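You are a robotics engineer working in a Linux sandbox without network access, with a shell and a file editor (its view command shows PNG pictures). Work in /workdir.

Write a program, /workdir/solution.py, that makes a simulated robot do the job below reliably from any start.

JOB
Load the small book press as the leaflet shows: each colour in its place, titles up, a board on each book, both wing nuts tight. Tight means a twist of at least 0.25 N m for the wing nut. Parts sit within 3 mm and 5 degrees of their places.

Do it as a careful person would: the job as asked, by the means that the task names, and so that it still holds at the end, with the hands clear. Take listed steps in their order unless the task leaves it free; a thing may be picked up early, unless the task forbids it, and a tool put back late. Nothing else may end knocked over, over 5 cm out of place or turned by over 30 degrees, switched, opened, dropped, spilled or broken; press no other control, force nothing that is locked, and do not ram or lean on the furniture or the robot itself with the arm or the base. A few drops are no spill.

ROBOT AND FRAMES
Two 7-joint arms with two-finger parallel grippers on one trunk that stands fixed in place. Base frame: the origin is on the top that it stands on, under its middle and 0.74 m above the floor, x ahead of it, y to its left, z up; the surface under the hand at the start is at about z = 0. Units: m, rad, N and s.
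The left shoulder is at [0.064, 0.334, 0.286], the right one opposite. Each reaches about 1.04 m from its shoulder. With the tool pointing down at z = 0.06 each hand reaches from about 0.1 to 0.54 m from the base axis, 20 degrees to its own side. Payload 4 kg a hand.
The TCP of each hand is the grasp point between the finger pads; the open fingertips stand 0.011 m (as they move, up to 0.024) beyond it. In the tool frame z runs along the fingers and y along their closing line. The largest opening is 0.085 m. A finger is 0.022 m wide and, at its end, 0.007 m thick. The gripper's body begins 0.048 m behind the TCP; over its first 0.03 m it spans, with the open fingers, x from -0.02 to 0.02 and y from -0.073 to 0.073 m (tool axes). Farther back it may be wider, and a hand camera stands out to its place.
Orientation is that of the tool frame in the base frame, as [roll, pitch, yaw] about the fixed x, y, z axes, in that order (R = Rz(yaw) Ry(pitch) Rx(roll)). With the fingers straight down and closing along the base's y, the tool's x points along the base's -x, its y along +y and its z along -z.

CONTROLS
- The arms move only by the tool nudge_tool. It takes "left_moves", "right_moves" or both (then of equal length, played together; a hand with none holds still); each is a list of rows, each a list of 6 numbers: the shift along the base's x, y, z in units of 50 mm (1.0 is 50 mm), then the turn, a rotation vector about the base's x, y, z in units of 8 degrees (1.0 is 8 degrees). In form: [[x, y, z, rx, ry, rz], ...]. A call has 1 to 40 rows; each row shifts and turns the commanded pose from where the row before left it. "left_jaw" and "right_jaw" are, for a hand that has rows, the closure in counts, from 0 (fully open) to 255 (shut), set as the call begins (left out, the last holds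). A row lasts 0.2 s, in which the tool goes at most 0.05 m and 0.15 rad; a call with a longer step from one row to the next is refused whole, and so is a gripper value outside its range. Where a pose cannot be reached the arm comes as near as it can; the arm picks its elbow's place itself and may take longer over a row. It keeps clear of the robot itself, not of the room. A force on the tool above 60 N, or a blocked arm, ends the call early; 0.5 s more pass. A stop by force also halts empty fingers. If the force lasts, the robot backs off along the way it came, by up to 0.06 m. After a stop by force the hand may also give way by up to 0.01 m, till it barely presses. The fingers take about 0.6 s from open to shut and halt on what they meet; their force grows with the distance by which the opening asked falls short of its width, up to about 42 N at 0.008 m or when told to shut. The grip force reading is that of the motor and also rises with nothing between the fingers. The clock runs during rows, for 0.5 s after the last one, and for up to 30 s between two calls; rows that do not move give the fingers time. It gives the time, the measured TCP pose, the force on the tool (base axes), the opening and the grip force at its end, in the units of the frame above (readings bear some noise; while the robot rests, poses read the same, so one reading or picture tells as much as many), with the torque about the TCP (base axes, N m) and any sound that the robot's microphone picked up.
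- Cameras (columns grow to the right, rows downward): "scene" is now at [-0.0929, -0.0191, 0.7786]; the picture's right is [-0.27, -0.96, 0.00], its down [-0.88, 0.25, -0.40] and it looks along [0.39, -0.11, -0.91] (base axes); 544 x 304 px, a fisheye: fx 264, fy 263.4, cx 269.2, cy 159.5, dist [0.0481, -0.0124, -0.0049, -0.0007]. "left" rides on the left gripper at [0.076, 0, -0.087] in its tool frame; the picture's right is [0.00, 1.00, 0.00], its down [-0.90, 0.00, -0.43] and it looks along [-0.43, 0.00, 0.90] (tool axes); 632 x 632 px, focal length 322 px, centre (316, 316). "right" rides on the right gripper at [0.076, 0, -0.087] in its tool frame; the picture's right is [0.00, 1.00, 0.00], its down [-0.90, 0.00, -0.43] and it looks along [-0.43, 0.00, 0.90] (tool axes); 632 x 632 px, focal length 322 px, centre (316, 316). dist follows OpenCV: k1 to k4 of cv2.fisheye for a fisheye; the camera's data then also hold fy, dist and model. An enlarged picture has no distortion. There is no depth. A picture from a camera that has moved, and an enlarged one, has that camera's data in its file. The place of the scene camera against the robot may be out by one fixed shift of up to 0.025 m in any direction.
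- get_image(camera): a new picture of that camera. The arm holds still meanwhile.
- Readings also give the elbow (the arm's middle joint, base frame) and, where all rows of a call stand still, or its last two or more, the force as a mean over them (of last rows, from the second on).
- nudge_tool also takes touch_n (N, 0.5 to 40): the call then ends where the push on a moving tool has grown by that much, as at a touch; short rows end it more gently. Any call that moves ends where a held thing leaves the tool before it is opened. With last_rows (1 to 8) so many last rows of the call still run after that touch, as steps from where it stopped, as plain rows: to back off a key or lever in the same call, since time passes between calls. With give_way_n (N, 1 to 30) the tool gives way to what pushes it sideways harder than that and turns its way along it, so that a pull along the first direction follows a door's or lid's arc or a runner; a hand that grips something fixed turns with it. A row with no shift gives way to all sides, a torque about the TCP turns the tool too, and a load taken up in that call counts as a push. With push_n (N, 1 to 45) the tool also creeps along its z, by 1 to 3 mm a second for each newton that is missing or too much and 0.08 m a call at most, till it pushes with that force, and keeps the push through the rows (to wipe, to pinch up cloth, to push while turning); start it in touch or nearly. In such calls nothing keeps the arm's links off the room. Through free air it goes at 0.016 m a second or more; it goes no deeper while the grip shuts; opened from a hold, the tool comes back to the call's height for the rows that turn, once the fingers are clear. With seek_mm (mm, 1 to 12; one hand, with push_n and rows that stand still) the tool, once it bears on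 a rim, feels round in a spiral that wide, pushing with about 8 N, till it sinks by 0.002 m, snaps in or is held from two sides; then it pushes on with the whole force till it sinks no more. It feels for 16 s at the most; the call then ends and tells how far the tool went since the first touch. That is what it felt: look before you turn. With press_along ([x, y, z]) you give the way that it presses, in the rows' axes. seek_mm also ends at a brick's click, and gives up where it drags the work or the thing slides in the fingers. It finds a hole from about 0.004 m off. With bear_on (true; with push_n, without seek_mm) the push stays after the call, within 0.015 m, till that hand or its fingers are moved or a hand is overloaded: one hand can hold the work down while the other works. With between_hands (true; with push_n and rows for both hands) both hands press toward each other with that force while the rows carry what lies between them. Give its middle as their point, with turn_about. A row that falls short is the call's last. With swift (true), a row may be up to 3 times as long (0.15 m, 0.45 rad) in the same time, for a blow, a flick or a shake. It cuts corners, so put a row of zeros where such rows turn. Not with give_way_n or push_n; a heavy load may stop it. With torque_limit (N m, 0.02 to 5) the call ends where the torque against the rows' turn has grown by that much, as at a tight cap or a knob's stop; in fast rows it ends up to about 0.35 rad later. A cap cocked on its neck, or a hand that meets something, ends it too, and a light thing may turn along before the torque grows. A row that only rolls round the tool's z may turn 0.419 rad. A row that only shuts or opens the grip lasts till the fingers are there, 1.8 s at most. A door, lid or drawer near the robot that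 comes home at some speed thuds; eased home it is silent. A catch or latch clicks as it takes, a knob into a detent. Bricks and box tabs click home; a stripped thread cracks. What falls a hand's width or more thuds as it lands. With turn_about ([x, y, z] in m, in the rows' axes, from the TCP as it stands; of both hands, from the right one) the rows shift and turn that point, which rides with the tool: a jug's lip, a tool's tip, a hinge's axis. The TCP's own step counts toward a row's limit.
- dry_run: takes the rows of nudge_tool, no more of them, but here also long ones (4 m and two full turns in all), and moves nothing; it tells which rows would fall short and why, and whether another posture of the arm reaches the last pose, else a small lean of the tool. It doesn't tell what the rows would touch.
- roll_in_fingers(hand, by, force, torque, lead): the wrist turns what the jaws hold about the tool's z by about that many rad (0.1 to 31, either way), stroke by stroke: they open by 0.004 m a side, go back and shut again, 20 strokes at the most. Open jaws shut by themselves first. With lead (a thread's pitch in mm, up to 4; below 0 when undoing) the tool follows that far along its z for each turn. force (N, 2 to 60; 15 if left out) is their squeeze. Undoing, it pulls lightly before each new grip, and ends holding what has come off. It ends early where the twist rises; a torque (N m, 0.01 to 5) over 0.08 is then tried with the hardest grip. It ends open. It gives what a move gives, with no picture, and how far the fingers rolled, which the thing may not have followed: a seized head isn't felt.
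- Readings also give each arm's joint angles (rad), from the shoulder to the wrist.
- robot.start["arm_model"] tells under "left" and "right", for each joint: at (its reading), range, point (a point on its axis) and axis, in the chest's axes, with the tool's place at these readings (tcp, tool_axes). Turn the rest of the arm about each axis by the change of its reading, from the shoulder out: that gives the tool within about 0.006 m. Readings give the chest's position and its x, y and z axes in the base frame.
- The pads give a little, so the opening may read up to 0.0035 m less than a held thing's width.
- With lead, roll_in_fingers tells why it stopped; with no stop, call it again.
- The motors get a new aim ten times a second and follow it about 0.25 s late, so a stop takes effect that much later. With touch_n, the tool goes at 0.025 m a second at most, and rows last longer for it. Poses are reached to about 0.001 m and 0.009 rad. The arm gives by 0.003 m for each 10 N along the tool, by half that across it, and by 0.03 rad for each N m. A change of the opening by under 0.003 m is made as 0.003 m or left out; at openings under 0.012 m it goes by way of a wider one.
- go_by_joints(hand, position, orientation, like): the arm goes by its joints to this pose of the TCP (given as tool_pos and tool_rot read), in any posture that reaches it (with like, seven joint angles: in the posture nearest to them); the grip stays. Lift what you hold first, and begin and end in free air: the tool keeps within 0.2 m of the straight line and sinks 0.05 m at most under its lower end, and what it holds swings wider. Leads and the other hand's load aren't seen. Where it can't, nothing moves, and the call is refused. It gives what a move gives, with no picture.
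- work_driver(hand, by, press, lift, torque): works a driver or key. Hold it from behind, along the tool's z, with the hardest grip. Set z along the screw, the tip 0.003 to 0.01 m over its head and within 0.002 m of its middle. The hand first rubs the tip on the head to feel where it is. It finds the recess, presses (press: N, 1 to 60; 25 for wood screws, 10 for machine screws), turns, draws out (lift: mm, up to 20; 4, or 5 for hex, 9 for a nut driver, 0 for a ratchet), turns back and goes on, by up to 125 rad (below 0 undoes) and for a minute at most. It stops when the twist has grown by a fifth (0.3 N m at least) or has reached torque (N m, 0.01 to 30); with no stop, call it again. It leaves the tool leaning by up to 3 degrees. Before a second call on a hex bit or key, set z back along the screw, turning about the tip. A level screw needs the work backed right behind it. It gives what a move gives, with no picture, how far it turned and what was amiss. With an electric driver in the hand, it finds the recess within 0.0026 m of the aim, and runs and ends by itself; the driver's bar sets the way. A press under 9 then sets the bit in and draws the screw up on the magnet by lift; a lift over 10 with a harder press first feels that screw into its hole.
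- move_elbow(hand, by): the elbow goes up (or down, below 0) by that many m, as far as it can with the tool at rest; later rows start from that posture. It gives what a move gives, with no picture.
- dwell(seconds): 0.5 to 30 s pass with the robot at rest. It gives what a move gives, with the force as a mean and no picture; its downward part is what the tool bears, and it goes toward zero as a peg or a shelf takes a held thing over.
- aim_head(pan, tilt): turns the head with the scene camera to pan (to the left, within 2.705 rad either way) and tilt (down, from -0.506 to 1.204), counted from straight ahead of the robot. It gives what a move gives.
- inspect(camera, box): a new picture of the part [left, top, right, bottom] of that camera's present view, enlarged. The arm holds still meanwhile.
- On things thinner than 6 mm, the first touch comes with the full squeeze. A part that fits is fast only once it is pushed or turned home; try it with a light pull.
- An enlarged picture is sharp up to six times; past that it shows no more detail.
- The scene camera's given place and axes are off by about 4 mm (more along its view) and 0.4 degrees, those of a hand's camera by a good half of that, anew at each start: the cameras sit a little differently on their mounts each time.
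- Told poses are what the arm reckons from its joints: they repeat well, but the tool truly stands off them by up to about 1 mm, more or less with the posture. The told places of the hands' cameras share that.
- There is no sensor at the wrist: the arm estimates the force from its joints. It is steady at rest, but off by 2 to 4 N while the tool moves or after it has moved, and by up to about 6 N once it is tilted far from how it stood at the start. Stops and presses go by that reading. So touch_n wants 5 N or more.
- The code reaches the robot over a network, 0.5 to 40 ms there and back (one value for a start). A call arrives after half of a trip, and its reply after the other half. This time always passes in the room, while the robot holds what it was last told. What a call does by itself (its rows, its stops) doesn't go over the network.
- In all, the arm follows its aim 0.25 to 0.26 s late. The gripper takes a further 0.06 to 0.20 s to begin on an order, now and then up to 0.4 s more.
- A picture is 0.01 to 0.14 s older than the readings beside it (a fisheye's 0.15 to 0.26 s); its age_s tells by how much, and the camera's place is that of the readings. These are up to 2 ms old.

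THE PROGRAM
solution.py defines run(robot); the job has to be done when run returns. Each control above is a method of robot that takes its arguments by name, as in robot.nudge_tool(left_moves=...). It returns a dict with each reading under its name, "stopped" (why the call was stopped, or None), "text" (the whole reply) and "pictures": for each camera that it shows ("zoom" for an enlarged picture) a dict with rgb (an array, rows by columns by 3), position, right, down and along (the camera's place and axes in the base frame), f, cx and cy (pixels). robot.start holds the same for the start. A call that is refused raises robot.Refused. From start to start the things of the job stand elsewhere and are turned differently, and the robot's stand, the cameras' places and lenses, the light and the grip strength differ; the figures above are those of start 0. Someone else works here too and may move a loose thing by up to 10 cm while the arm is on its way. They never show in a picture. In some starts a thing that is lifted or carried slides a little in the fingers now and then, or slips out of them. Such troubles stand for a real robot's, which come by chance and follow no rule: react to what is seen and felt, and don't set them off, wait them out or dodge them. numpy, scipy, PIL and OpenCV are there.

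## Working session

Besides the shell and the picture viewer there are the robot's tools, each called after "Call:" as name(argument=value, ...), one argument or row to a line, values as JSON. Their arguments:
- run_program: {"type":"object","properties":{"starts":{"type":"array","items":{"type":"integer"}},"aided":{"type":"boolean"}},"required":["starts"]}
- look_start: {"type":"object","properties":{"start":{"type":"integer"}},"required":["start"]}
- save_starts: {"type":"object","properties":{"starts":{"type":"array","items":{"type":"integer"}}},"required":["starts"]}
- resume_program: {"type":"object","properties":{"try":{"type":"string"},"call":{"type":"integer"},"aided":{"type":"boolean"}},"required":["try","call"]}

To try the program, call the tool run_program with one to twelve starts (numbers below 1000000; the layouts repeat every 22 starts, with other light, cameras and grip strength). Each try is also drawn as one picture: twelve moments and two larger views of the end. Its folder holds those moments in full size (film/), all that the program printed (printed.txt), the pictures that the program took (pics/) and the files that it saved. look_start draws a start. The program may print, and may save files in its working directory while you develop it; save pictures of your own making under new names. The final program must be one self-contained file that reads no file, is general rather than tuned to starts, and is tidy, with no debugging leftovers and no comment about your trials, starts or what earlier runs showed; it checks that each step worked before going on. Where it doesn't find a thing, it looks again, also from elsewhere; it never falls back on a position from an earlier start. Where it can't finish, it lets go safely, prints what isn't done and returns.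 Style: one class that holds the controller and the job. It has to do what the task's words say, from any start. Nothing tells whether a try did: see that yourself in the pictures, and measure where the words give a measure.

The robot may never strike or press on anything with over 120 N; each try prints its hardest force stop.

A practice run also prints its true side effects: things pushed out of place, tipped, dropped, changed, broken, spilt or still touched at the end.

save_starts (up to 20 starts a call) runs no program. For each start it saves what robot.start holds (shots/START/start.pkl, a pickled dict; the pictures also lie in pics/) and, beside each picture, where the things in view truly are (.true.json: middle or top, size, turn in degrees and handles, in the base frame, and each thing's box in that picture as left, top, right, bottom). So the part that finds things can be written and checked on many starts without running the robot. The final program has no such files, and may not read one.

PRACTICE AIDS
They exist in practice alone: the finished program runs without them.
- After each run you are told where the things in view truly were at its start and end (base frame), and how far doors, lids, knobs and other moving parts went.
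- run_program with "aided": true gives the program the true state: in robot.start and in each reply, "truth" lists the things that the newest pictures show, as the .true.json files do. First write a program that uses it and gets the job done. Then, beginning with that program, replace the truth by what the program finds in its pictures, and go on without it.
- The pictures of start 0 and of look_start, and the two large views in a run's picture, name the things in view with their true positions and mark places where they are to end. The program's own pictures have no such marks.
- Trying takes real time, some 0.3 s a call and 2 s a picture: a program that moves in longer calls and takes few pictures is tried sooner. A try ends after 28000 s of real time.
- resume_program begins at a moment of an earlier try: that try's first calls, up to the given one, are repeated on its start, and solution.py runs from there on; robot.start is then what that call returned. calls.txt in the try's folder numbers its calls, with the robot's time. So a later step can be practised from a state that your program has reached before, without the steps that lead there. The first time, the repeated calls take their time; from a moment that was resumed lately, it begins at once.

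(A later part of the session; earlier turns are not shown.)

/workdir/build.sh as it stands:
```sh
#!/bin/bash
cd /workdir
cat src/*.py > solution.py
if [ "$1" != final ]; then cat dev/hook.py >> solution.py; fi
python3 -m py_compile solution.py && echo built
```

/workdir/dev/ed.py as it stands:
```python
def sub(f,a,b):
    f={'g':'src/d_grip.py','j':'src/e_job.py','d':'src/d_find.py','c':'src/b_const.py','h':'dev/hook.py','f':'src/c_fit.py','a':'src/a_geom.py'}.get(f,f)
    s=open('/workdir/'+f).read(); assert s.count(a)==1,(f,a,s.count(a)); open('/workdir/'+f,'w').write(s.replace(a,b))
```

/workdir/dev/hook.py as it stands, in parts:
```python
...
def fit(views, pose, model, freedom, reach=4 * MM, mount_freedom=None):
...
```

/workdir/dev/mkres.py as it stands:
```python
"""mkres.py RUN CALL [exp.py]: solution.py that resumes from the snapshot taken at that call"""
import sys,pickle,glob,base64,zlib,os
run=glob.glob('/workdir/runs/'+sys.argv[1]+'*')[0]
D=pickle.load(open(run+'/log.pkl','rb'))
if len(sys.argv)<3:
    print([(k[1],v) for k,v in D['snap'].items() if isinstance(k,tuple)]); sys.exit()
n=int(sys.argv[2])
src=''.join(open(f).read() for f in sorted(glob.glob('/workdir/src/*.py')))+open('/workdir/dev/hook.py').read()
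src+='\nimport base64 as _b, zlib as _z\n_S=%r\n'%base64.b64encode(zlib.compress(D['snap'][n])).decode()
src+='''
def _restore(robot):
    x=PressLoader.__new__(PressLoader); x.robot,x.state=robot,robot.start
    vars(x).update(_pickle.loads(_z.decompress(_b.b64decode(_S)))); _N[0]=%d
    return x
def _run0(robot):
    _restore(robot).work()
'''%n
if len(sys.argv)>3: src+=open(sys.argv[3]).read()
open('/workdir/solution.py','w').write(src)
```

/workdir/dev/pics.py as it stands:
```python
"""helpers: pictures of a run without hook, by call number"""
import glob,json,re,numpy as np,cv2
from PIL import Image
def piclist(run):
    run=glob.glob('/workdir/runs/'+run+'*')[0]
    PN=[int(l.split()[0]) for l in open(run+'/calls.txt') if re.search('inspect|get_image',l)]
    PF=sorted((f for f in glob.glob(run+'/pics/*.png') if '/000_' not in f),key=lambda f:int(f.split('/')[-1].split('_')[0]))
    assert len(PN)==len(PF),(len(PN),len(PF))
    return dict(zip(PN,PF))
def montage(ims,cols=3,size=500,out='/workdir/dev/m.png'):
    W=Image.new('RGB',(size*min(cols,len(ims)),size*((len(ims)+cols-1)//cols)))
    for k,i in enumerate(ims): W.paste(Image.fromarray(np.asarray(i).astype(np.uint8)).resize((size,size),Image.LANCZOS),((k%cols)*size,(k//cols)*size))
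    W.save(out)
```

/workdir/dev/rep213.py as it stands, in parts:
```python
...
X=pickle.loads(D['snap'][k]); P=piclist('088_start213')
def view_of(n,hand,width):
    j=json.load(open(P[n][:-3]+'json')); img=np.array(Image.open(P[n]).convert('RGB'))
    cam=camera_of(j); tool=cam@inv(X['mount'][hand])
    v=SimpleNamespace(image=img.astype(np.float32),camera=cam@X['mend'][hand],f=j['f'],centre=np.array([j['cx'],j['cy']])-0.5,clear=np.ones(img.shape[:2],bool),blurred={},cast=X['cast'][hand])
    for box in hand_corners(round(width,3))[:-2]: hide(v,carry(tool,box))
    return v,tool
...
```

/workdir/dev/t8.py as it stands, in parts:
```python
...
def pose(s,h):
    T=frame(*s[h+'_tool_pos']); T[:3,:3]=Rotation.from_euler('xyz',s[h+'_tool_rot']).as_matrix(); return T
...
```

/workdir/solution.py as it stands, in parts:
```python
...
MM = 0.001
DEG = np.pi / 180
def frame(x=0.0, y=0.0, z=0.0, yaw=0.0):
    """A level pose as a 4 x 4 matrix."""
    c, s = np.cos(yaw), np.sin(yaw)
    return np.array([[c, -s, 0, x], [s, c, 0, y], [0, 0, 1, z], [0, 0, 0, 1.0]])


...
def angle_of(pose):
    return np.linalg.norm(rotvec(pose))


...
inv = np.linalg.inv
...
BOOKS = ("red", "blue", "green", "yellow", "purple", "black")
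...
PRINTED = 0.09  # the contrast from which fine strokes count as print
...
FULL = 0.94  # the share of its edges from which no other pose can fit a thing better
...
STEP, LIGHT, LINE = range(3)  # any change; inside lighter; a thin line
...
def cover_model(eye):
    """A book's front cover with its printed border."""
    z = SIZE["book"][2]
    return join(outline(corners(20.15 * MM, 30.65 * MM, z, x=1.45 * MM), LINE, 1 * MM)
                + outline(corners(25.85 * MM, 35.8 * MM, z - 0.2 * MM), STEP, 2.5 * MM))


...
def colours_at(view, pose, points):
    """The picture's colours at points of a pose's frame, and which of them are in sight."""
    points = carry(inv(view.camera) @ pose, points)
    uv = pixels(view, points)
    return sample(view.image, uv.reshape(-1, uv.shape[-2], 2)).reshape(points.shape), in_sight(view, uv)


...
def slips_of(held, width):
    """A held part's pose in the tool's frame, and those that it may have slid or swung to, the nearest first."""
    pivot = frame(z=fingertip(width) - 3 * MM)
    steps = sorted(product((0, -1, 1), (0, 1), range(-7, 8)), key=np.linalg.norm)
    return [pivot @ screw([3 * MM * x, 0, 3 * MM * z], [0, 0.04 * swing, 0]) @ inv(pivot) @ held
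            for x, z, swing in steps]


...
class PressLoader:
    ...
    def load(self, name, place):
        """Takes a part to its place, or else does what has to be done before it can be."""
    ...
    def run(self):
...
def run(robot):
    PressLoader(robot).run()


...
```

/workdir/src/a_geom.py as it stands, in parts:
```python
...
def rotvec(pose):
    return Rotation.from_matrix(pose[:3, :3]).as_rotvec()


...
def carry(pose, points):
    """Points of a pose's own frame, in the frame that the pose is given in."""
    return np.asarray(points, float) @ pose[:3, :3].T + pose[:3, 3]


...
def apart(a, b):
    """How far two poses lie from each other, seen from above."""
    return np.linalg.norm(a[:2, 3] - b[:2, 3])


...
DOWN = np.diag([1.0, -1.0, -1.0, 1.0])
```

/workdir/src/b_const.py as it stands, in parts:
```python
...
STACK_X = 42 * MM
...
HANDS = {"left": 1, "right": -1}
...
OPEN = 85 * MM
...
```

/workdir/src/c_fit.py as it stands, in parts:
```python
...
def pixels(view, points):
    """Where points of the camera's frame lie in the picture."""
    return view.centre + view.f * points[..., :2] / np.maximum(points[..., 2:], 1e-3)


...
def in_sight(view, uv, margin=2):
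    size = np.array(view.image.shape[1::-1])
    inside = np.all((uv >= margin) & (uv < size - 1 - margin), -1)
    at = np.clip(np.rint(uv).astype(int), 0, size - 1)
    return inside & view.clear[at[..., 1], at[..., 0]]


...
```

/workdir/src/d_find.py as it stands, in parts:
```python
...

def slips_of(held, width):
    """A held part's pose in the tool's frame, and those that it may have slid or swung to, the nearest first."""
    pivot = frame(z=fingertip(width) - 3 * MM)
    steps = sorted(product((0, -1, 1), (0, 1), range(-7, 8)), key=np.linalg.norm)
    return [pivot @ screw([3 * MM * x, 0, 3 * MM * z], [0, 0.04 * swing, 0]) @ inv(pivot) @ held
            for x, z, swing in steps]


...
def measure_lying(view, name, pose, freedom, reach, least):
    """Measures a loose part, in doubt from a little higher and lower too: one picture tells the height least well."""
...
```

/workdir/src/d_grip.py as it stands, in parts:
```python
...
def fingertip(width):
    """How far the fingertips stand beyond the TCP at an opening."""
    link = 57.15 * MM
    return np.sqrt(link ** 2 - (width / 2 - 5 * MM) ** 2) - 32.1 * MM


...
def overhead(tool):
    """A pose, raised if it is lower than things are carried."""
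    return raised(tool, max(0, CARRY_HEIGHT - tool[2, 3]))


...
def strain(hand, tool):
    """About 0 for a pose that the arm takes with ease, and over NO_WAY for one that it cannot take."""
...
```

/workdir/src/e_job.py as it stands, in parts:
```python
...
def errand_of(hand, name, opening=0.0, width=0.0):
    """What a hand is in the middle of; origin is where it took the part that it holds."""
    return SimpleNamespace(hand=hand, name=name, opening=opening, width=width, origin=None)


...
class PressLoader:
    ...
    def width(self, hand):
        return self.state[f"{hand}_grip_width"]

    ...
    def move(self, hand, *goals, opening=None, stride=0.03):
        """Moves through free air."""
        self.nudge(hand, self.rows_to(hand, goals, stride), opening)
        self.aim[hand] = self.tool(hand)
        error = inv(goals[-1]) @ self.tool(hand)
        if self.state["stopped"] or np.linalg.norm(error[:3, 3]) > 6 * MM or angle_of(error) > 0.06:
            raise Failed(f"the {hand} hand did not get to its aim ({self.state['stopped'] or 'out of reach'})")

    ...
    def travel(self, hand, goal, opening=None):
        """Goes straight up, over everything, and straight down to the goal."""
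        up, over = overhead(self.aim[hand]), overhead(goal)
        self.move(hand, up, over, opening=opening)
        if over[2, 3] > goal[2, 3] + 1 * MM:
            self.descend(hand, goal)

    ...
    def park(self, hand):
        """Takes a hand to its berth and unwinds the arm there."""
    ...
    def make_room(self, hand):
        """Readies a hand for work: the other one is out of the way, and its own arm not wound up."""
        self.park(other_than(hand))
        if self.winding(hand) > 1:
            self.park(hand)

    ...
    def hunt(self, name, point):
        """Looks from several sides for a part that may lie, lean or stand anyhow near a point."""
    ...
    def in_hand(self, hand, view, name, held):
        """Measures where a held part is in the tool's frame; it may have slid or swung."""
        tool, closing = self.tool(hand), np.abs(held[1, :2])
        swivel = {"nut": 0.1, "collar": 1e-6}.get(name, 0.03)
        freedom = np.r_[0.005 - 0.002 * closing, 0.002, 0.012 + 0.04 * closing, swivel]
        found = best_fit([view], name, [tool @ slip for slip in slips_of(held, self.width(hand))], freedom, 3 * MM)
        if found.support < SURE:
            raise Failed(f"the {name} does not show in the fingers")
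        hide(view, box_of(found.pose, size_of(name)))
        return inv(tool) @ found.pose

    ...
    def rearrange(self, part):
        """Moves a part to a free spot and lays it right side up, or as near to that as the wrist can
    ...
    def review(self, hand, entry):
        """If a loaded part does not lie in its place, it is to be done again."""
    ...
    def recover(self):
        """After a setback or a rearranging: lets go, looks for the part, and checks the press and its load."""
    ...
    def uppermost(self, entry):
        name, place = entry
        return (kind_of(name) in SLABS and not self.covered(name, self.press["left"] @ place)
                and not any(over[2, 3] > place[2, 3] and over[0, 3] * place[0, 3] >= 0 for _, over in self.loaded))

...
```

View /workdir/dev/m.png

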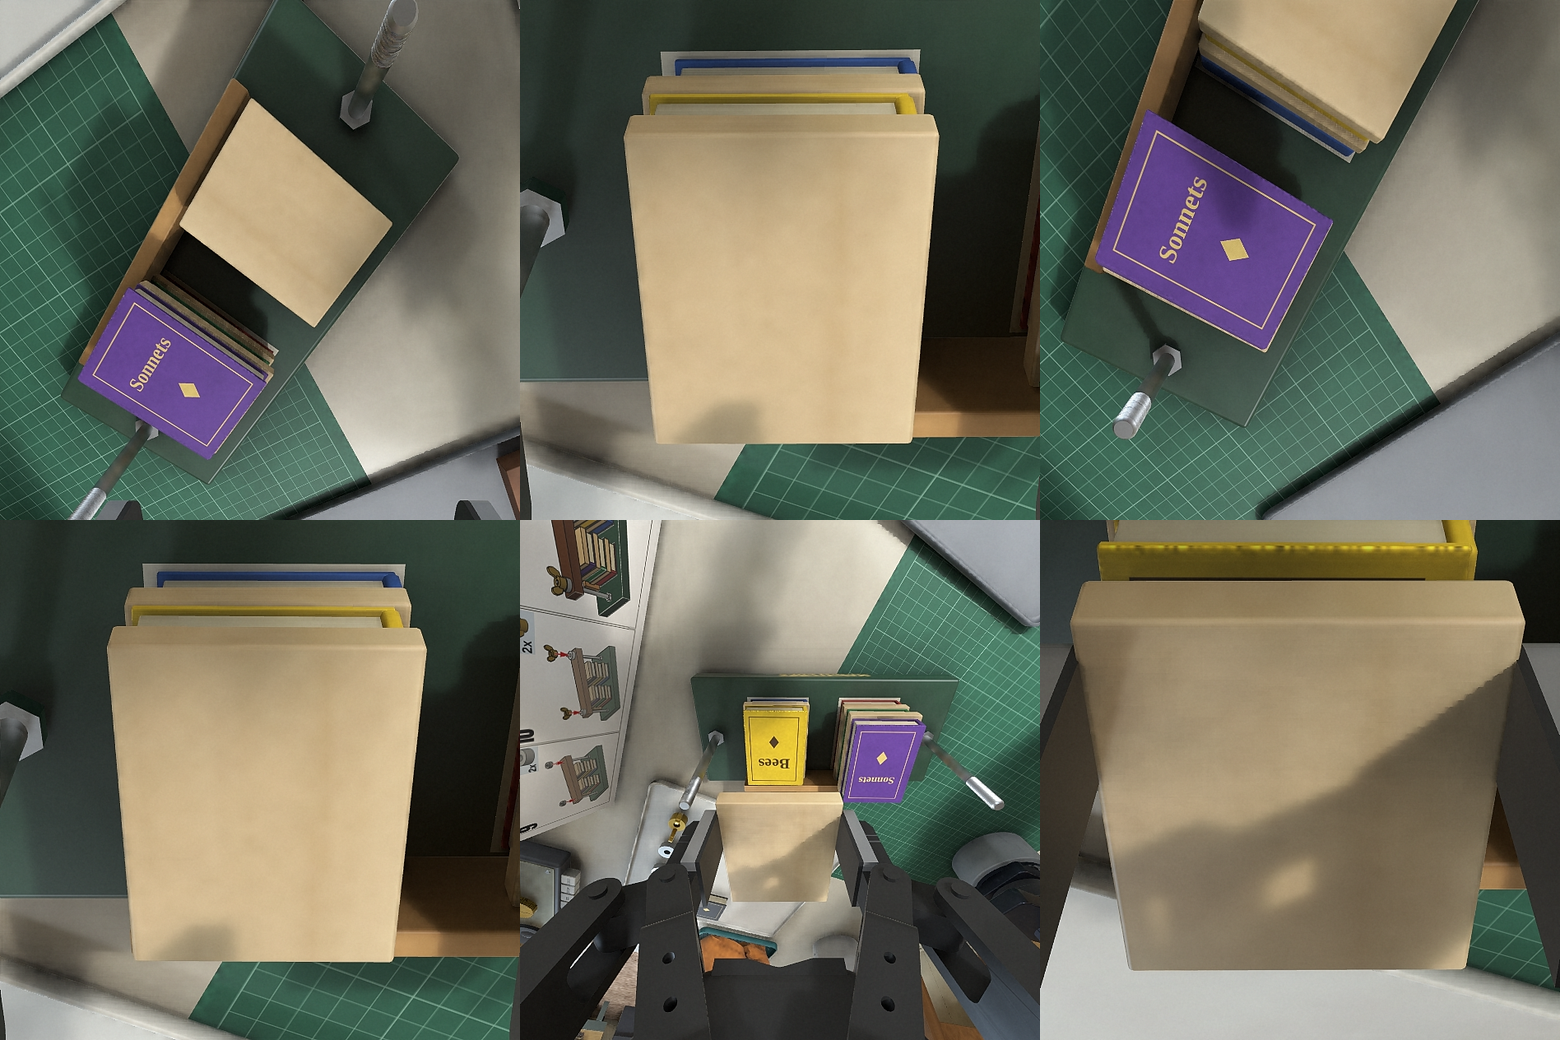

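```bash
cd /workdir && python3 - <<'E'
import sys; sys.path.insert(0,'dev')
from ed import sub
sub('d','''def best_fit(views, name, starts, freedom, reach):''','''def bordered(view, pose):
    """The share of a book's printed border that shows in its place. On a dark cover, mere grain passes for edges."""
    line = cover_model(None)
    line = line[line[:, 6] == LINE]
    across = np.cross(line[:, 3:6], [0, 0, 1.2 * MM])
    rgb, seen = colours_at(view, pose, line[:, :3] + np.array([-across, 0 * across, across]))
    light = np.log(rgb.mean(-1) + 20)[:, seen[1]]
    contrast = np.abs(light[1] - light[::2].mean(0))
    return np.mean(np.minimum(1, contrast / max(PRINTED, 0.3 * np.percentile(contrast, 90)))) if seen[1].any() else 0.0


def best_fit(views, name, starts, freedom, reach):''')
sub('d','''        fits.append(found)
        if found.strength > FULL:''','''        elif name in BOOKS:
            found.strength *= max(bordered(view, found.pose) for view in views)
        fits.append(found)
        if found.strength > FULL:''')
E
./build.sh && python3 dev/rep213.py; cat > dev/regbook.py <<'E'
import sys,json,pickle,glob,builtins,time,numpy as np; sys.path.insert(0,'dev'); sys.path.insert(0,'.')
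from pics import *
import solution as S
from solution import *
from multiprocessing import Pool
print=builtins.print
np.set_printoptions(precision=1,suppress=True,linewidth=200)
def one(run):
    D=pickle.load(open(run+'/log.pkl','rb')); L={n:(name,a,r) for n,name,a,r in D['log']}
    try: P=piclist(run.split('/')[-1])
    except AssertionError: return []
    out=[]
    for n in sorted({x['n'] for x in D['fits'] if x['model']=='cover_model'}):
        fs=[x for x in D['fits'] if x['n']==n and x['model']=='cover_model']
        if n not in P: continue
        h=L[n][1]['camera']; m=n
        while isinstance(L[m][2],str) or h+'_grip_width' not in L[m][2]: m-=1
        r=L[m][2]; w=r[h+'_grip_width']
        if r[h+'_grip_force']<15 or not (0.047<w<0.054 or 0.067<w<0.074): continue
        tool=frame(*r[h+'_tool_pos']); tool[:3,:3]=Rotation.from_euler('xyz',r[h+'_tool_rot']).as_matrix()
        x=fs[0]; img=np.array(Image.open(P[n]).convert('RGB')).astype(np.float32)
        v=SimpleNamespace(image=img,camera=x['camera'],f=x['f'],centre=x['centre'],clear=np.unpackbits(x['clear'])[:img.shape[0]*img.shape[1]].reshape(img.shape[:2]).astype(bool),blurred={},cast=x['cast'])
        held=inv(tool)@x['start']; closing=np.abs(held[1,:2]); freedom=np.r_[0.005-0.002*closing,0.002,0.012+0.04*closing,0.03]
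        starts=[tool@s for s in slips_of(held,w)]
        t=time.time(); b0=S.bordered; S.bordered=lambda v,p:1.0
        old=best_fit([v],'red',starts,freedom,3*MM); S.bordered=b0
        new=best_fit([v],'red',starts,freedom,3*MM)
        d=inv(old.pose)@new.pose; e=inv(x['start'])@new.pose
        out.append((run[-12:],n,L[n][0][:3],np.linalg.norm(d[:3,3])*1e3,angle_of(d)/DEG,old.strength,b0(v,old.pose),b0(v,new.pose),new.support,np.linalg.norm(e[:3,3])*1e3,angle_of(e)/DEG,time.time()-t))
    return out
if __name__=='__main__':
    runs=[f[:-8] for f in sorted(glob.glob('/workdir/runs/0[6-8]*/log.pkl'))][-int(sys.argv[1]):]
    with Pool(int(sys.argv[2])) as p: R=sum(p.map(one,runs),[])
    pickle.dump(R,open('dev/regbook.pkl','wb'))
    print(len(R),'views; bordered pct',np.percentile([r[7]*100 for r in R],[0,1,5,25,50]),'min support',min(r[8] for r in R),'time',np.mean([r[-1] for r in R]))
    for r in R:
        if r[3]>0.5 or r[4]>1 or r[7]<0.7: print('%s %d %s diff %.1fmm %.1fdeg old s %.2f b %.2f new b %.2f sup %.2f from start %.1fmm %.1fdeg'%r[:-1])
E
nproc; time OMP_NUM_THREADS=1 timeout 400 python3 dev/regbook.py 40 $(nproc)
```

```text
built
242 held [-0.32 -0.31 19.33] [ 0.16 -0.25  0.05] 0.8926174496644296
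   245 first [ 1.   -1.48 18.62] tilt 1.3 s 0.57
   245 best  [-0.19  0.3  24.24] tilt 1.1 s 0.87 tool tilt 0.6 z 166.0
   248 first [-0.15  0.3  24.28] tilt 3.3 s 0.86
   248 best  [-0.15  0.3  24.28] tilt 3.3 s 0.86 tool tilt 5.2 z 70.2
286 held [ 0.13 -0.58 18.23] [ 0.55 -0.44 -0.15] 0.8993288590604027
   289 first [-0.45 -1.39 18.91] tilt 1.9 s 0.46
   289 best  [ 4.03 -1.28 19.35] tilt 3.7 s 0.87 tool tilt 1.2 z 169.9
   292 first [ 3.61 -1.09 19.82] tilt 1.6 s 0.82
   292 best  [ 0.05  0.12 23.76] tilt 4.5 s 0.84 tool tilt 4.7 z 69.9
385 held [ 1.07  0.35 18.47] [ 0.02 -0.28  0.15] 0.9060402684563759
   388 first [ 1.06  0.32 18.8 ] tilt 0.1 s 0.85
   388 best  [ 1.06  0.32 18.8 ] tilt 0.1 s 0.85 tool tilt 0.4 z 170.5
   391 first [ 0.97  0.34 18.83] tilt 0.2 s 0.84
   391 best  [ 0.97  0.34 18.83] tilt 0.2 s 0.84 tool tilt 0.2 z 74.9
2
408 views; bordered pct [ 92.8  96.5  99.2 100.  100. ] min support 0.7894736842105263 time 0.6099819061802882
real	2m23.110s
user	4m15.363s
sys	0m2.829s
```

```bash
cd /workdir && python3 - <<'E'
import sys; sys.path.insert(0,'dev')
from ed import sub
sub('d','''    light = np.log(rgb.mean(-1) + 20)[:, seen[1]]
    contrast = np.abs(light[1] - light[::2].mean(0))
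''','''    outside, middle, inside = np.log(rgb.mean(-1) + 20)[:, seen[1]]
    contrast = np.abs(middle - np.median([outside, middle, inside], 0))
''')
E
./build.sh && python3 dev/rep213.py; time OMP_NUM_THREADS=1 timeout 400 python3 dev/regbook.py 30 2
```

```text
built
242 held [-0.32 -0.31 19.33] [ 0.16 -0.25  0.05] 0.8926174496644296
   245 first [ 1.   -1.48 18.62] tilt 1.3 s 0.57
   245 best  [-0.19  0.3  24.24] tilt 1.1 s 0.87 tool tilt 0.6 z 166.0
   248 first [-0.15  0.3  24.28] tilt 3.3 s 0.86
   248 best  [-0.15  0.3  24.28] tilt 3.3 s 0.86 tool tilt 5.2 z 70.2
286 held [ 0.13 -0.58 18.23] [ 0.55 -0.44 -0.15] 0.8993288590604027
   289 first [-0.45 -1.39 18.91] tilt 1.9 s 0.46
   289 best  [ 4.03 -1.28 19.35] tilt 3.7 s 0.87 tool tilt 1.2 z 169.9
   292 first [ 3.61 -1.09 19.82] tilt 1.6 s 0.82
   292 best  [ 0.05  0.12 23.76] tilt 4.5 s 0.84 tool tilt 4.7 z 69.9
385 held [ 1.07  0.35 18.47] [ 0.02 -0.28  0.15] 0.9060402684563759
   388 first [ 1.06  0.32 18.8 ] tilt 0.1 s 0.85
   388 best  [ 1.06  0.32 18.8 ] tilt 0.1 s 0.85 tool tilt 0.4 z 170.5
   391 first [ 0.97  0.34 18.83] tilt 0.2 s 0.84
   391 best  [ 0.97  0.34 18.83] tilt 0.2 s 0.84 tool tilt 0.2 z 74.9
300 views; bordered pct [ 83.8  92.4  97.8  99.9 100. ] min support 0.8 time 0.6064405083656311
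real	1m41.291s
user	3m6.810s
sys	0m1.926s
```

```bash
cd /workdir && cat > dev/rep213d.py <<'E'
import sys; sys.path.insert(0,'dev')
from rep213 import *
import builtins; print=builtins.print
import cv2
ims=[]
vv,t2=view_of(286,'left',0.082); part=[p for p in X['loose'] if p.name=='black'][0]
H=inv(t2)@measure_lying(vv,'black',part.pose,[0.005,0.005,0.001,0.007,0.007,0.1],4*MM,0.5).pose
v,tool=view_of(289,'left',0.07); closing=np.abs(H[1,:2]); freedom=np.r_[0.005-0.002*closing,0.002,0.012+0.04*closing,0.03]
fs=[fit([v],tool@s,cover_model,freedom,3*MM) for s in slips_of(H,0.07)]
fs.sort(key=lambda f:-f.strength*bordered(v,f.pose))
for f in fs[:10]:
    h=inv(tool)@f.pose; print(h[:3,3]*1e3,np.degrees(rotvec(inv(H)@h)),'%.2f %.2f'%(f.strength,bordered(v,f.pose)))
for f in (fs[0],max(fs,key=lambda f:(inv(tool)@f.pose)[2,3]*(f.strength>0.8))):
    h=inv(tool)@f.pose; print(h[:3,3]*1e3,np.degrees(rotvec(inv(H)@h)),'%.2f %.2f'%(f.strength,bordered(v,f.pose)))
    k=4; img=cv2.resize(v.image.astype(np.uint8),None,fx=k,fy=k,interpolation=cv2.INTER_CUBIC)
    uv=pixels(v,carry(inv(v.camera)@f.pose,cover_model(None)[:,:3])); ok=in_sight(v,uv)
    for u,o in zip(uv,ok): cv2.circle(img,tuple(np.round((u+0.5)*k).astype(int)),2,(255,0,0) if o else (0,200,255),-1)
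    ims.append(img[1040:2040,760:1760])
montage(ims,2,750)
E
python3 dev/rep213d.py
```

```text
[ 4.03 -1.28 19.35] [-0.03 -2.84  0.58] 0.92 0.95
[ 5.53 -1.56 17.72] [ 0.05 -4.14  0.46] 0.92 0.92
[ 4.49 -1.31 18.86] [ 0.02 -3.25  0.5 ] 0.91 0.94
[ 3.78 -1.15 19.75] [-0.07 -2.85  0.57] 0.88 0.94
[ 1.97 -0.54 21.65] [-0.02 -1.23  0.53] 0.88 0.93
[ 2.88 -0.85 20.68] [-0.04 -2.01  0.55] 0.86 0.93
[ 1.79 -0.49 21.83] [ 0.01 -1.03  0.49] 0.86 0.93
[ 1.73 -0.47 21.89] [ 0.03 -0.95  0.48] 0.86 0.93
[ 2.08 -0.57 21.54] [-0.03 -1.32  0.55] 0.86 0.93
[ 1.85 -0.5  21.77] [ 0.   -1.09  0.51] 0.85 0.93
[ 4.03 -1.28 19.35] [-0.03 -2.84  0.58] 0.92 0.95
[ 0.53 -0.41 22.  ] [0.2  1.51 0.31] 0.82 0.61
```

View /workdir/dev/m.png

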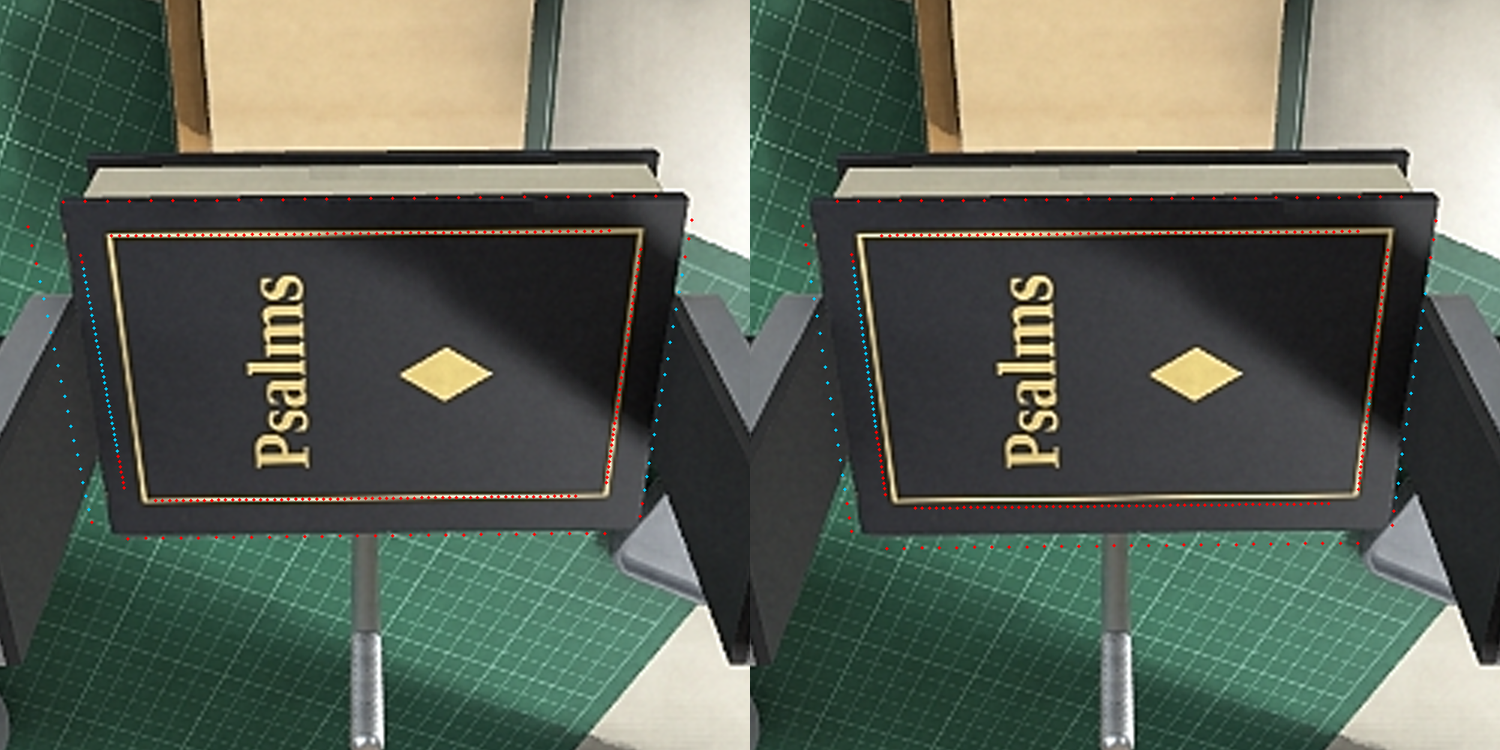

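```bash
cd /workdir && sed -n '/^def hide/,/^def /p' src/*.py; sed -n 1,60p src/d_grip.py; cat >> dev/rep213d.py <<'E'
img=v.image.copy(); img[~v.clear]=img[~v.clear]*0.6+[0,60,90]
v2,_=view_of(292,'left',0.07); i2=v2.image.copy(); i2[~v2.clear]=i2[~v2.clear]*0.6+[0,60,90]
montage([img[200:632,100:532],i2],2,750)
E
python3 dev/rep213d.py >/dev/null
```

```text
def hide(view, points):
    """Marks what lies behind a convex body as out of sight."""
    uv = pixels(view, carry(inv(view.camera), points))
    hidden = np.zeros(view.clear.shape, np.uint8)
    cv2.fillConvexPoly(hidden, cv2.convexHull(np.clip(uv, -2e4, 2e4).astype(np.int32)), 1)
    view.clear = view.clear & (cv2.dilate(hidden, np.ones((7, 7), np.uint8)) == 0)


def past_fence(view, press):


# ---------------------------------------------------------------- the hand's shape, and grips

def fingertip(width):
    """How far the fingertips stand beyond the TCP at an opening."""
    link = 57.15 * MM
    return np.sqrt(link ** 2 - (width / 2 - 5 * MM) ** 2) - 32.1 * MM


def hand_boxes(width):
    """The gripper as boxes in the tool's frame; its body and its camera come last."""
    h, t = width / 2 / MM, fingertip(width) / MM
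    finger = [([-11, h, t - 39], [11, h + 7.5, t]), ([-8, h + 7, t - 39], [8, h + 13, t - 12]),
              ([-13.5, h + 1, t - 66], [13.5, h + 27, t - 38]),
              ([-19.5, h - 3, t - 75], [19.5, h + 15, t - 43]),
              ([-13.5, 20, -100], [13.5, 54 + 0.45 * h, -48])]
    boxes = finger + [([a[0], -b[1], a[2]], [b[0], -a[1], b[2]]) for a, b in finger]
    boxes += [([-19, -25, -80], [19, 25, -53]), ([-38, -45, -340], [38, 45, -78]),
              ([38, -26, -135], [104, 26, -74])]
    return np.array(boxes) * MM


@lru_cache(None)
def hand_corners(width):
    return np.array([list(product(*box.T)) for box in hand_boxes(width)])


def hide(view, points):
    """Marks what lies behind a convex body as out of sight."""
    uv = pixels(view, carry(inv(view.camera), points))
    hidden = np.zeros(view.clear.shape, np.uint8)
    cv2.fillConvexPoly(hidden, cv2.convexHull(np.clip(uv, -2e4, 2e4).astype(np.int32)), 1)
    view.clear = view.clear & (cv2.dilate(hidden, np.ones((7, 7), np.uint8)) == 0)


def past_fence(view, press):
    """A view of the press's load, of which the fence hides some from a camera behind it."""
    if carry(inv(press), view.camera[:3, 3])[1] > FENCE_Y:
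        hide(view, box_of(press @ frame(0, FENCE_Y, BASE[2]), FENCE))
    return view


def clearance(tool, width, points):
    """How near the hand comes to any of the points."""
    points = carry(inv(tool), points)
    points = points[(np.abs(points[:, 1]) < 0.09) & (np.abs(points[:, 0] - 0.03) < 0.09), None]
    boxes = hand_boxes(width)
    outside = np.maximum(np.maximum(boxes[:, 0] - points, points - boxes[:, 1]), 0)
    return np.linalg.norm(outside, axis=-1).min(initial=0.02)


def grip_at(tips, width, awkward, exact=False):
    """A way to hold a part, given by the pose of the fingertips' ends in its frame: the tool's pose,
    the width, how awkward it is, and whether the part can be put into the press with it."""
    return SimpleNamespace(pose=tips @ frame(z=fingertip(width)) @ DOWN, width=width, awkward=awkward, exact=exact)


def side_grips(kind):
    """The grips on a part's sides, from above or from below."""
```

View /workdir/dev/m.png

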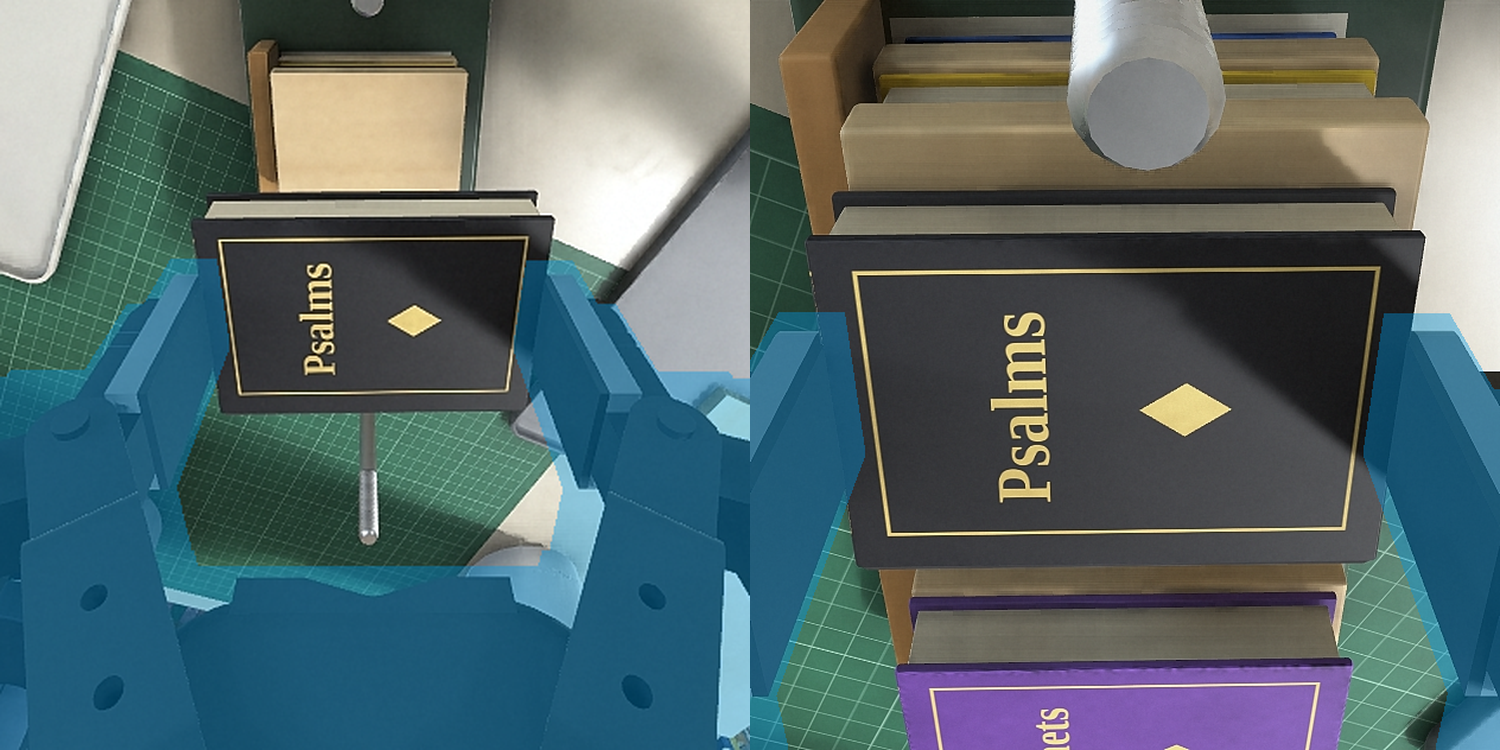

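```bash
cd /workdir && python3 - <<'E'
import sys,re; sys.path.insert(0,'dev')
from ed import sub
s=open('src/d_find.py').read()
a=s.index('def bordered'); b=s.index('def best_fit')
s=s[:a]+'''def bordered(view, pose):
    """The share of a book's whole printed border that shows in its place. This tells the right fit from
    one that has a side behind a finger, or on the mere grain of a dark cover."""
    line = cover_model(None)
    line = line[line[:, 6] == LINE]
    across = np.cross(line[:, 3:6], [0, 0, 1.2 * MM])
    rgb, _ = colours_at(view, pose, line[:, :3] + np.array([0 * across, -across, across]))
    light = np.log(rgb.mean(-1) + 20)
    contrast = np.abs(light[0] - np.median(light, 0))
    return np.mean(np.minimum(1, contrast / max(PRINTED, 0.3 * np.percentile(contrast, 90))))


'''+s[b:]
open('src/d_find.py','w').write(s)
sub('d','def slips_of(held, width):','def slips_of(name, held, width):')
sub('d','product((0, -1, 1), (0, 1), range(-7, 8))','product((0, -1, 1), range(3 if name in BOOKS else 2), range(-7, 8))')
sub('j','''        found = best_fit([view], name, [tool @ slip for slip in slips_of(held, self.width(hand))], freedom, 3 * MM)
''','''        starts = [tool @ slip for slip in slips_of(name, held, self.width(hand))]
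        found = best_fit([view], name, starts, freedom, 3 * MM)
''')
E
sed -i "s/slips_of(held,/slips_of('black',held,/g" dev/rep213.py dev/regbook.py
./build.sh && python3 dev/rep213.py; time OMP_NUM_THREADS=1 timeout 400 python3 dev/regbook.py 30 2
```

```text
built
242 held [-0.32 -0.31 19.33] [ 0.16 -0.25  0.05] 0.8926174496644296
   245 first [ 1.   -1.48 18.62] tilt 1.3 s 0.57
   245 best  [-0.25  0.3  24.31] tilt 1.0 s 0.88 tool tilt 0.6 z 165.9
   248 first [-0.15  0.3  24.28] tilt 3.3 s 0.86
   248 best  [-0.15  0.3  24.28] tilt 3.3 s 0.86 tool tilt 5.2 z 70.2
286 held [ 0.13 -0.58 18.23] [ 0.55 -0.44 -0.15] 0.8993288590604027
   289 first [-0.45 -1.39 18.91] tilt 1.9 s 0.46
   289 best  [-0.03  0.15 23.87] tilt 0.5 s 0.89 tool tilt 1.2 z 165.4
   292 first [-0.04  0.13 23.84] tilt 4.6 s 0.85
   292 best  [-0.04  0.13 23.84] tilt 4.6 s 0.85 tool tilt 4.7 z 69.8
385 held [ 1.07  0.35 18.47] [ 0.02 -0.28  0.15] 0.9060402684563759
   388 first [ 1.06  0.32 18.8 ] tilt 0.1 s 0.85
   388 best  [ 1.06  0.32 18.8 ] tilt 0.1 s 0.85 tool tilt 0.4 z 170.5
   391 first [ 0.97  0.34 18.83] tilt 0.2 s 0.84
   391 best  [ 0.97  0.34 18.83] tilt 0.2 s 0.84 tool tilt 0.2 z 74.9
300 views; bordered pct [ 76.3  80.2  81.2  99.8 100. ] min support 0.8 time 1.1112157479921976
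089_start213 77 ins diff 1.1mm 0.8deg old s 0.93 b 0.74 new b 0.76 sup 1.00 from start 1.1mm 0.8deg
real	2m55.187s
user	5m23.252s
sys	0m2.136s
```

```bash
cd /workdir && python3 - <<'E'
import sys; sys.path.insert(0,'dev')
from ed import sub
sub('j','''        """If a loaded part does not lie in its place, it is to be done again."""''','''        """If a loaded part does not lie in its place, it is to be done again. Tells the part if it lies near by."""''')
sub('j','''                self.loose.append(part)
            else:
                self.hunt(part.name, part.pose[:2, 3])
''','''                self.loose.append(part)
                return part
            self.hunt(part.name, part.pose[:2, 3])
        return None
''')
sub('j','''        for entry in [entry for entry in self.loaded[-3:] if self.uppermost(entry)]:
            self.review(errand.hand, entry)
''','''        for entry in filter(self.uppermost, self.loaded[::-1]):
            part = self.review(errand.hand, entry)
            if part and apart(part.pose, part.place) > 2 * MM and self.rearrange(part):
                return  # a part that was shoved is laid aside, to show whether the one under it went along
''')
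E
python3 dev/mkres.py 089_start213; cat > dev/exp_shove.py <<'E'
def _run0(robot):
    x=_restore(robot); h='left'
    print([n for n,_ in x.loaded])
    x.make_room(h)
    P=x.press[h]
    tool=min((P@frame(STACK_X,0.052,0.054+fingertip(0),yaw)@DOWN for yaw in (np.pi/2,-np.pi/2)),key=lambda t:strain(h,t))
    x.travel(h,tool,0)
    goal=P@frame(y=-0.009)@inv(P)@tool
    x.move(h,goal,stride=1*MM); x.move(h,tool,stride=2*MM); x.move(h,overhead(tool))
    x.errand=errand_of(h,None,OPEN)
    while x.errand or len(x.loaded)<10:
        x.tries[len(x.loaded)]+=1
        try:
            if x.errand: x.recover()
            else: x.load(*x.todo[0])
        except Failed as e: print('failed',e)
        print(len(x.loaded),[n for n,_ in x.todo[:4]])
    for h in HANDS: x.park(h)
E
```

```text
[(43, 'load'), (63, 'load'), (85, 'load'), (106, 'load'), (126, 'load'), (150, 'load'), (170, 'load'), (192, 'load'), (214, 'load'), (237, 'load'), (259, 'load'), (282, 'load'), (302, 'load'), (340, 'load'), (365, 'load'), (389, 'load'), (449, 'load'), (508, 'close')]
```

```bash
cd /workdir && python3 dev/mkres.py 089_start213 237 dev/exp_shove.py
```

```text
(no output)
```

Call:
resume_program(
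  try="089_start213",
  call=237,
)

```text
start 213: the program ran to its end; ended at 820 s after 168 calls; force stops 0; side effects: none; picture: runs/090_start213/film.png
truly, at the start (base frame, m): small book press middle [0.329, -0.069, 0.066], turned 25.0 degrees; miniature book middle [0.351, 0.202, 0.011], turned -88.0 degrees; pressing board middle [0.26, -0.281, 0.009], turned -95.0 degrees; miniature book middle [0.254, 0.284, 0.011], turned -93.0 degrees; pressing board middle [0.256, -0.363, 0.009], turned -92.0 degrees; miniature book middle [0.253, 0.12, 0.011], turned -89.0 degrees; pressing board middle [0.252, -0.445, 0.009], turned -90.0 degrees; miniature book middle [0.351, 0.12, 0.011], turned -88.0 degrees; pressing board middle [0.358, -0.286, 0.009], turned -95.0 degrees; miniature book middle [0.253, 0.202, 0.011], turned -93.0 degrees; pressing board middle [0.354, -0.368, 0.009], turned -92.0 degrees; miniature book middle [0.352, 0.284, 0.011], turned -89.0 degrees; pressing board middle [0.35, -0.45, 0.009], turned -90.0 degrees; press beam middle [0.437, -0.372, 0.013], turned -93.0 degrees; steel collar middle [0.432, 0.226, 0.009], turned -90.0 degrees; steel collar middle [0.431, 0.176, 0.009], turned -90.0 degrees
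truly, at the end (base frame, m): small book press middle [0.329, -0.069, 0.066], turned 25.0 degrees; miniature book middle [0.292, -0.087, 0.029], turned 25.0 degrees; pressing board middle [0.367, -0.051, 0.063], turned 25.0 degrees; pressing board middle [0.292, -0.088, 0.04], turned 25.0 degrees; miniature book middle [0.291, -0.087, 0.052], turned 25.0 degrees; pressing board middle [0.252, -0.445, 0.009], turned -90.0 degrees; miniature book middle [0.369, -0.051, 0.052], turned 25.0 degrees; pressing board middle [0.368, -0.051, 0.04], turned 25.0 degrees; miniature book middle [0.29, -0.087, 0.075], turned 25.0 degrees; pressing board middle [0.292, -0.088, 0.063], turned 25.0 degrees; miniature book middle [0.368, -0.052, 0.075], turned 25.0 degrees; pressing board middle [0.351, 0.119, 0.009], turned 91.0 degrees; press beam middle [0.437, -0.372, 0.013], turned -93.0 degrees; steel collar middle [0.432, 0.226, 0.009], turned -90.0 degrees; steel collar middle [0.431, 0.176, 0.009], turned -90.0 degrees; wing nut middle [0.432, 0.286, 0.016], turned -90.0 degrees
[237] ['red', 'blue', 'board', 'board', 'green', 'yellow', 'board', 'board', 'purple']
[276] rearrange board True
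[276] 8 ['board', 'black', 'board', 'board']
[288] hunt board [0.371 0.119] 9s [([0.35, 0.119, 0.003], 0, 0.9)]
[319] rearrange yellow True
[319] 7 ['yellow', 'board', 'black', 'board']
[331] hunt yellow [0.273 0.119] 13s [([0.252, 0.119, 0.004], 0, 0.94)]
[341] 7 ['yellow', 'board', 'black', 'board']
[361] 8 ['board', 'black', 'board', 'board']
[383] 9 ['black', 'board', 'board', 'beam']
[404] 10 ['board', 'board', 'beam', 'collar']
boa 0.4,-4.8/0.3/1.00 | boa 0.2,-4.7/0.4/0.95 | yel 0.6,-3.7/0.2/1.00 | yel 0.4,-3.8/0.2/0.98 | yel 1.4,-0.5/0.4/0.92 | bla 1.2,-0.9/0.1/1.00 least confirms []
calls 405 cpu 41
```

```bash
cd /workdir && ./build.sh final && awk 'length>120{print FILENAME": "FNR}' solution.py; python3 - <<'E'
import ast,re
s=open('solution.py').read(); t=ast.parse(s)
names=[n.name for n in ast.walk(t) if isinstance(n,(ast.FunctionDef,ast.ClassDef))]+[x.id for n in t.body if isinstance(n,ast.Assign) for tt in n.targets for x in ast.walk(tt) if isinstance(x,ast.Name)]
print('unused',[n for n in names if len(re.findall(r'\b'+n+r'\b',s))<2])
print(re.findall(r'open\(|pickle|truth|debug|start \d+',s))
E
cp solution.py old/final_f.py; md5sum solution.py; diff old/final_e.py old/final_f.py
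```

```text
built
unused ['__init__']
[]
b5dc63446a7efe559c3ebab4fef1d948  solution.py
683a684,695
> def bordered(view, pose):
>     """The share of a book's whole printed border that shows in its place. This tells the right fit from
>     one that has a side behind a finger, or on the mere grain of a dark cover."""
>     line = cover_model(None)
>     line = line[line[:, 6] == LINE]
>     across = np.cross(line[:, 3:6], [0, 0, 1.2 * MM])
>     rgb, _ = colours_at(view, pose, line[:, :3] + np.array([0 * across, -across, across]))
>     light = np.log(rgb.mean(-1) + 20)
>     contrast = np.abs(light[0] - np.median(light, 0))
>     return np.mean(np.minimum(1, contrast / max(PRINTED, 0.3 * np.percentile(contrast, 90))))
> 
> 
691a704,705
>         elif name in BOOKS:
>             found.strength *= max(bordered(view, found.pose) for view in views)
704c718
< def slips_of(held, width):
---
> def slips_of(name, held, width):
707c721
<     steps = sorted(product((0, -1, 1), (0, 1), range(-7, 8)), key=np.linalg.norm)
---
>     steps = sorted(product((0, -1, 1), range(3 if name in BOOKS else 2), range(-7, 8)), key=np.linalg.norm)
1459c1473,1474
<         found = best_fit([view], name, [tool @ slip for slip in slips_of(held, self.width(hand))], freedom, 3 * MM)
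---
>         starts = [tool @ slip for slip in slips_of(name, held, self.width(hand))]
>         found = best_fit([view], name, starts, freedom, 3 * MM)
1627c1642
<         """If a loaded part does not lie in its place, it is to be done again."""
---
>         """If a loaded part does not lie in its place, it is to be done again. Tells the part if it lies near by."""
1633,1634c1648,1650
<             else:
<                 self.hunt(part.name, part.pose[:2, 3])
---
>                 return part
>             self.hunt(part.name, part.pose[:2, 3])
>         return None
1821,1822c1837,1840
<         for entry in [entry for entry in self.loaded[-3:] if self.uppermost(entry)]:
<             self.review(errand.hand, entry)
---
>         for entry in filter(self.uppermost, self.loaded[::-1]):
>             part = self.review(errand.hand, entry)
>             if part and apart(part.pose, part.place) > 2 * MM and self.rearrange(part):
>                 return  # a part that was shoved is laid aside, to show whether the one under it went along
```

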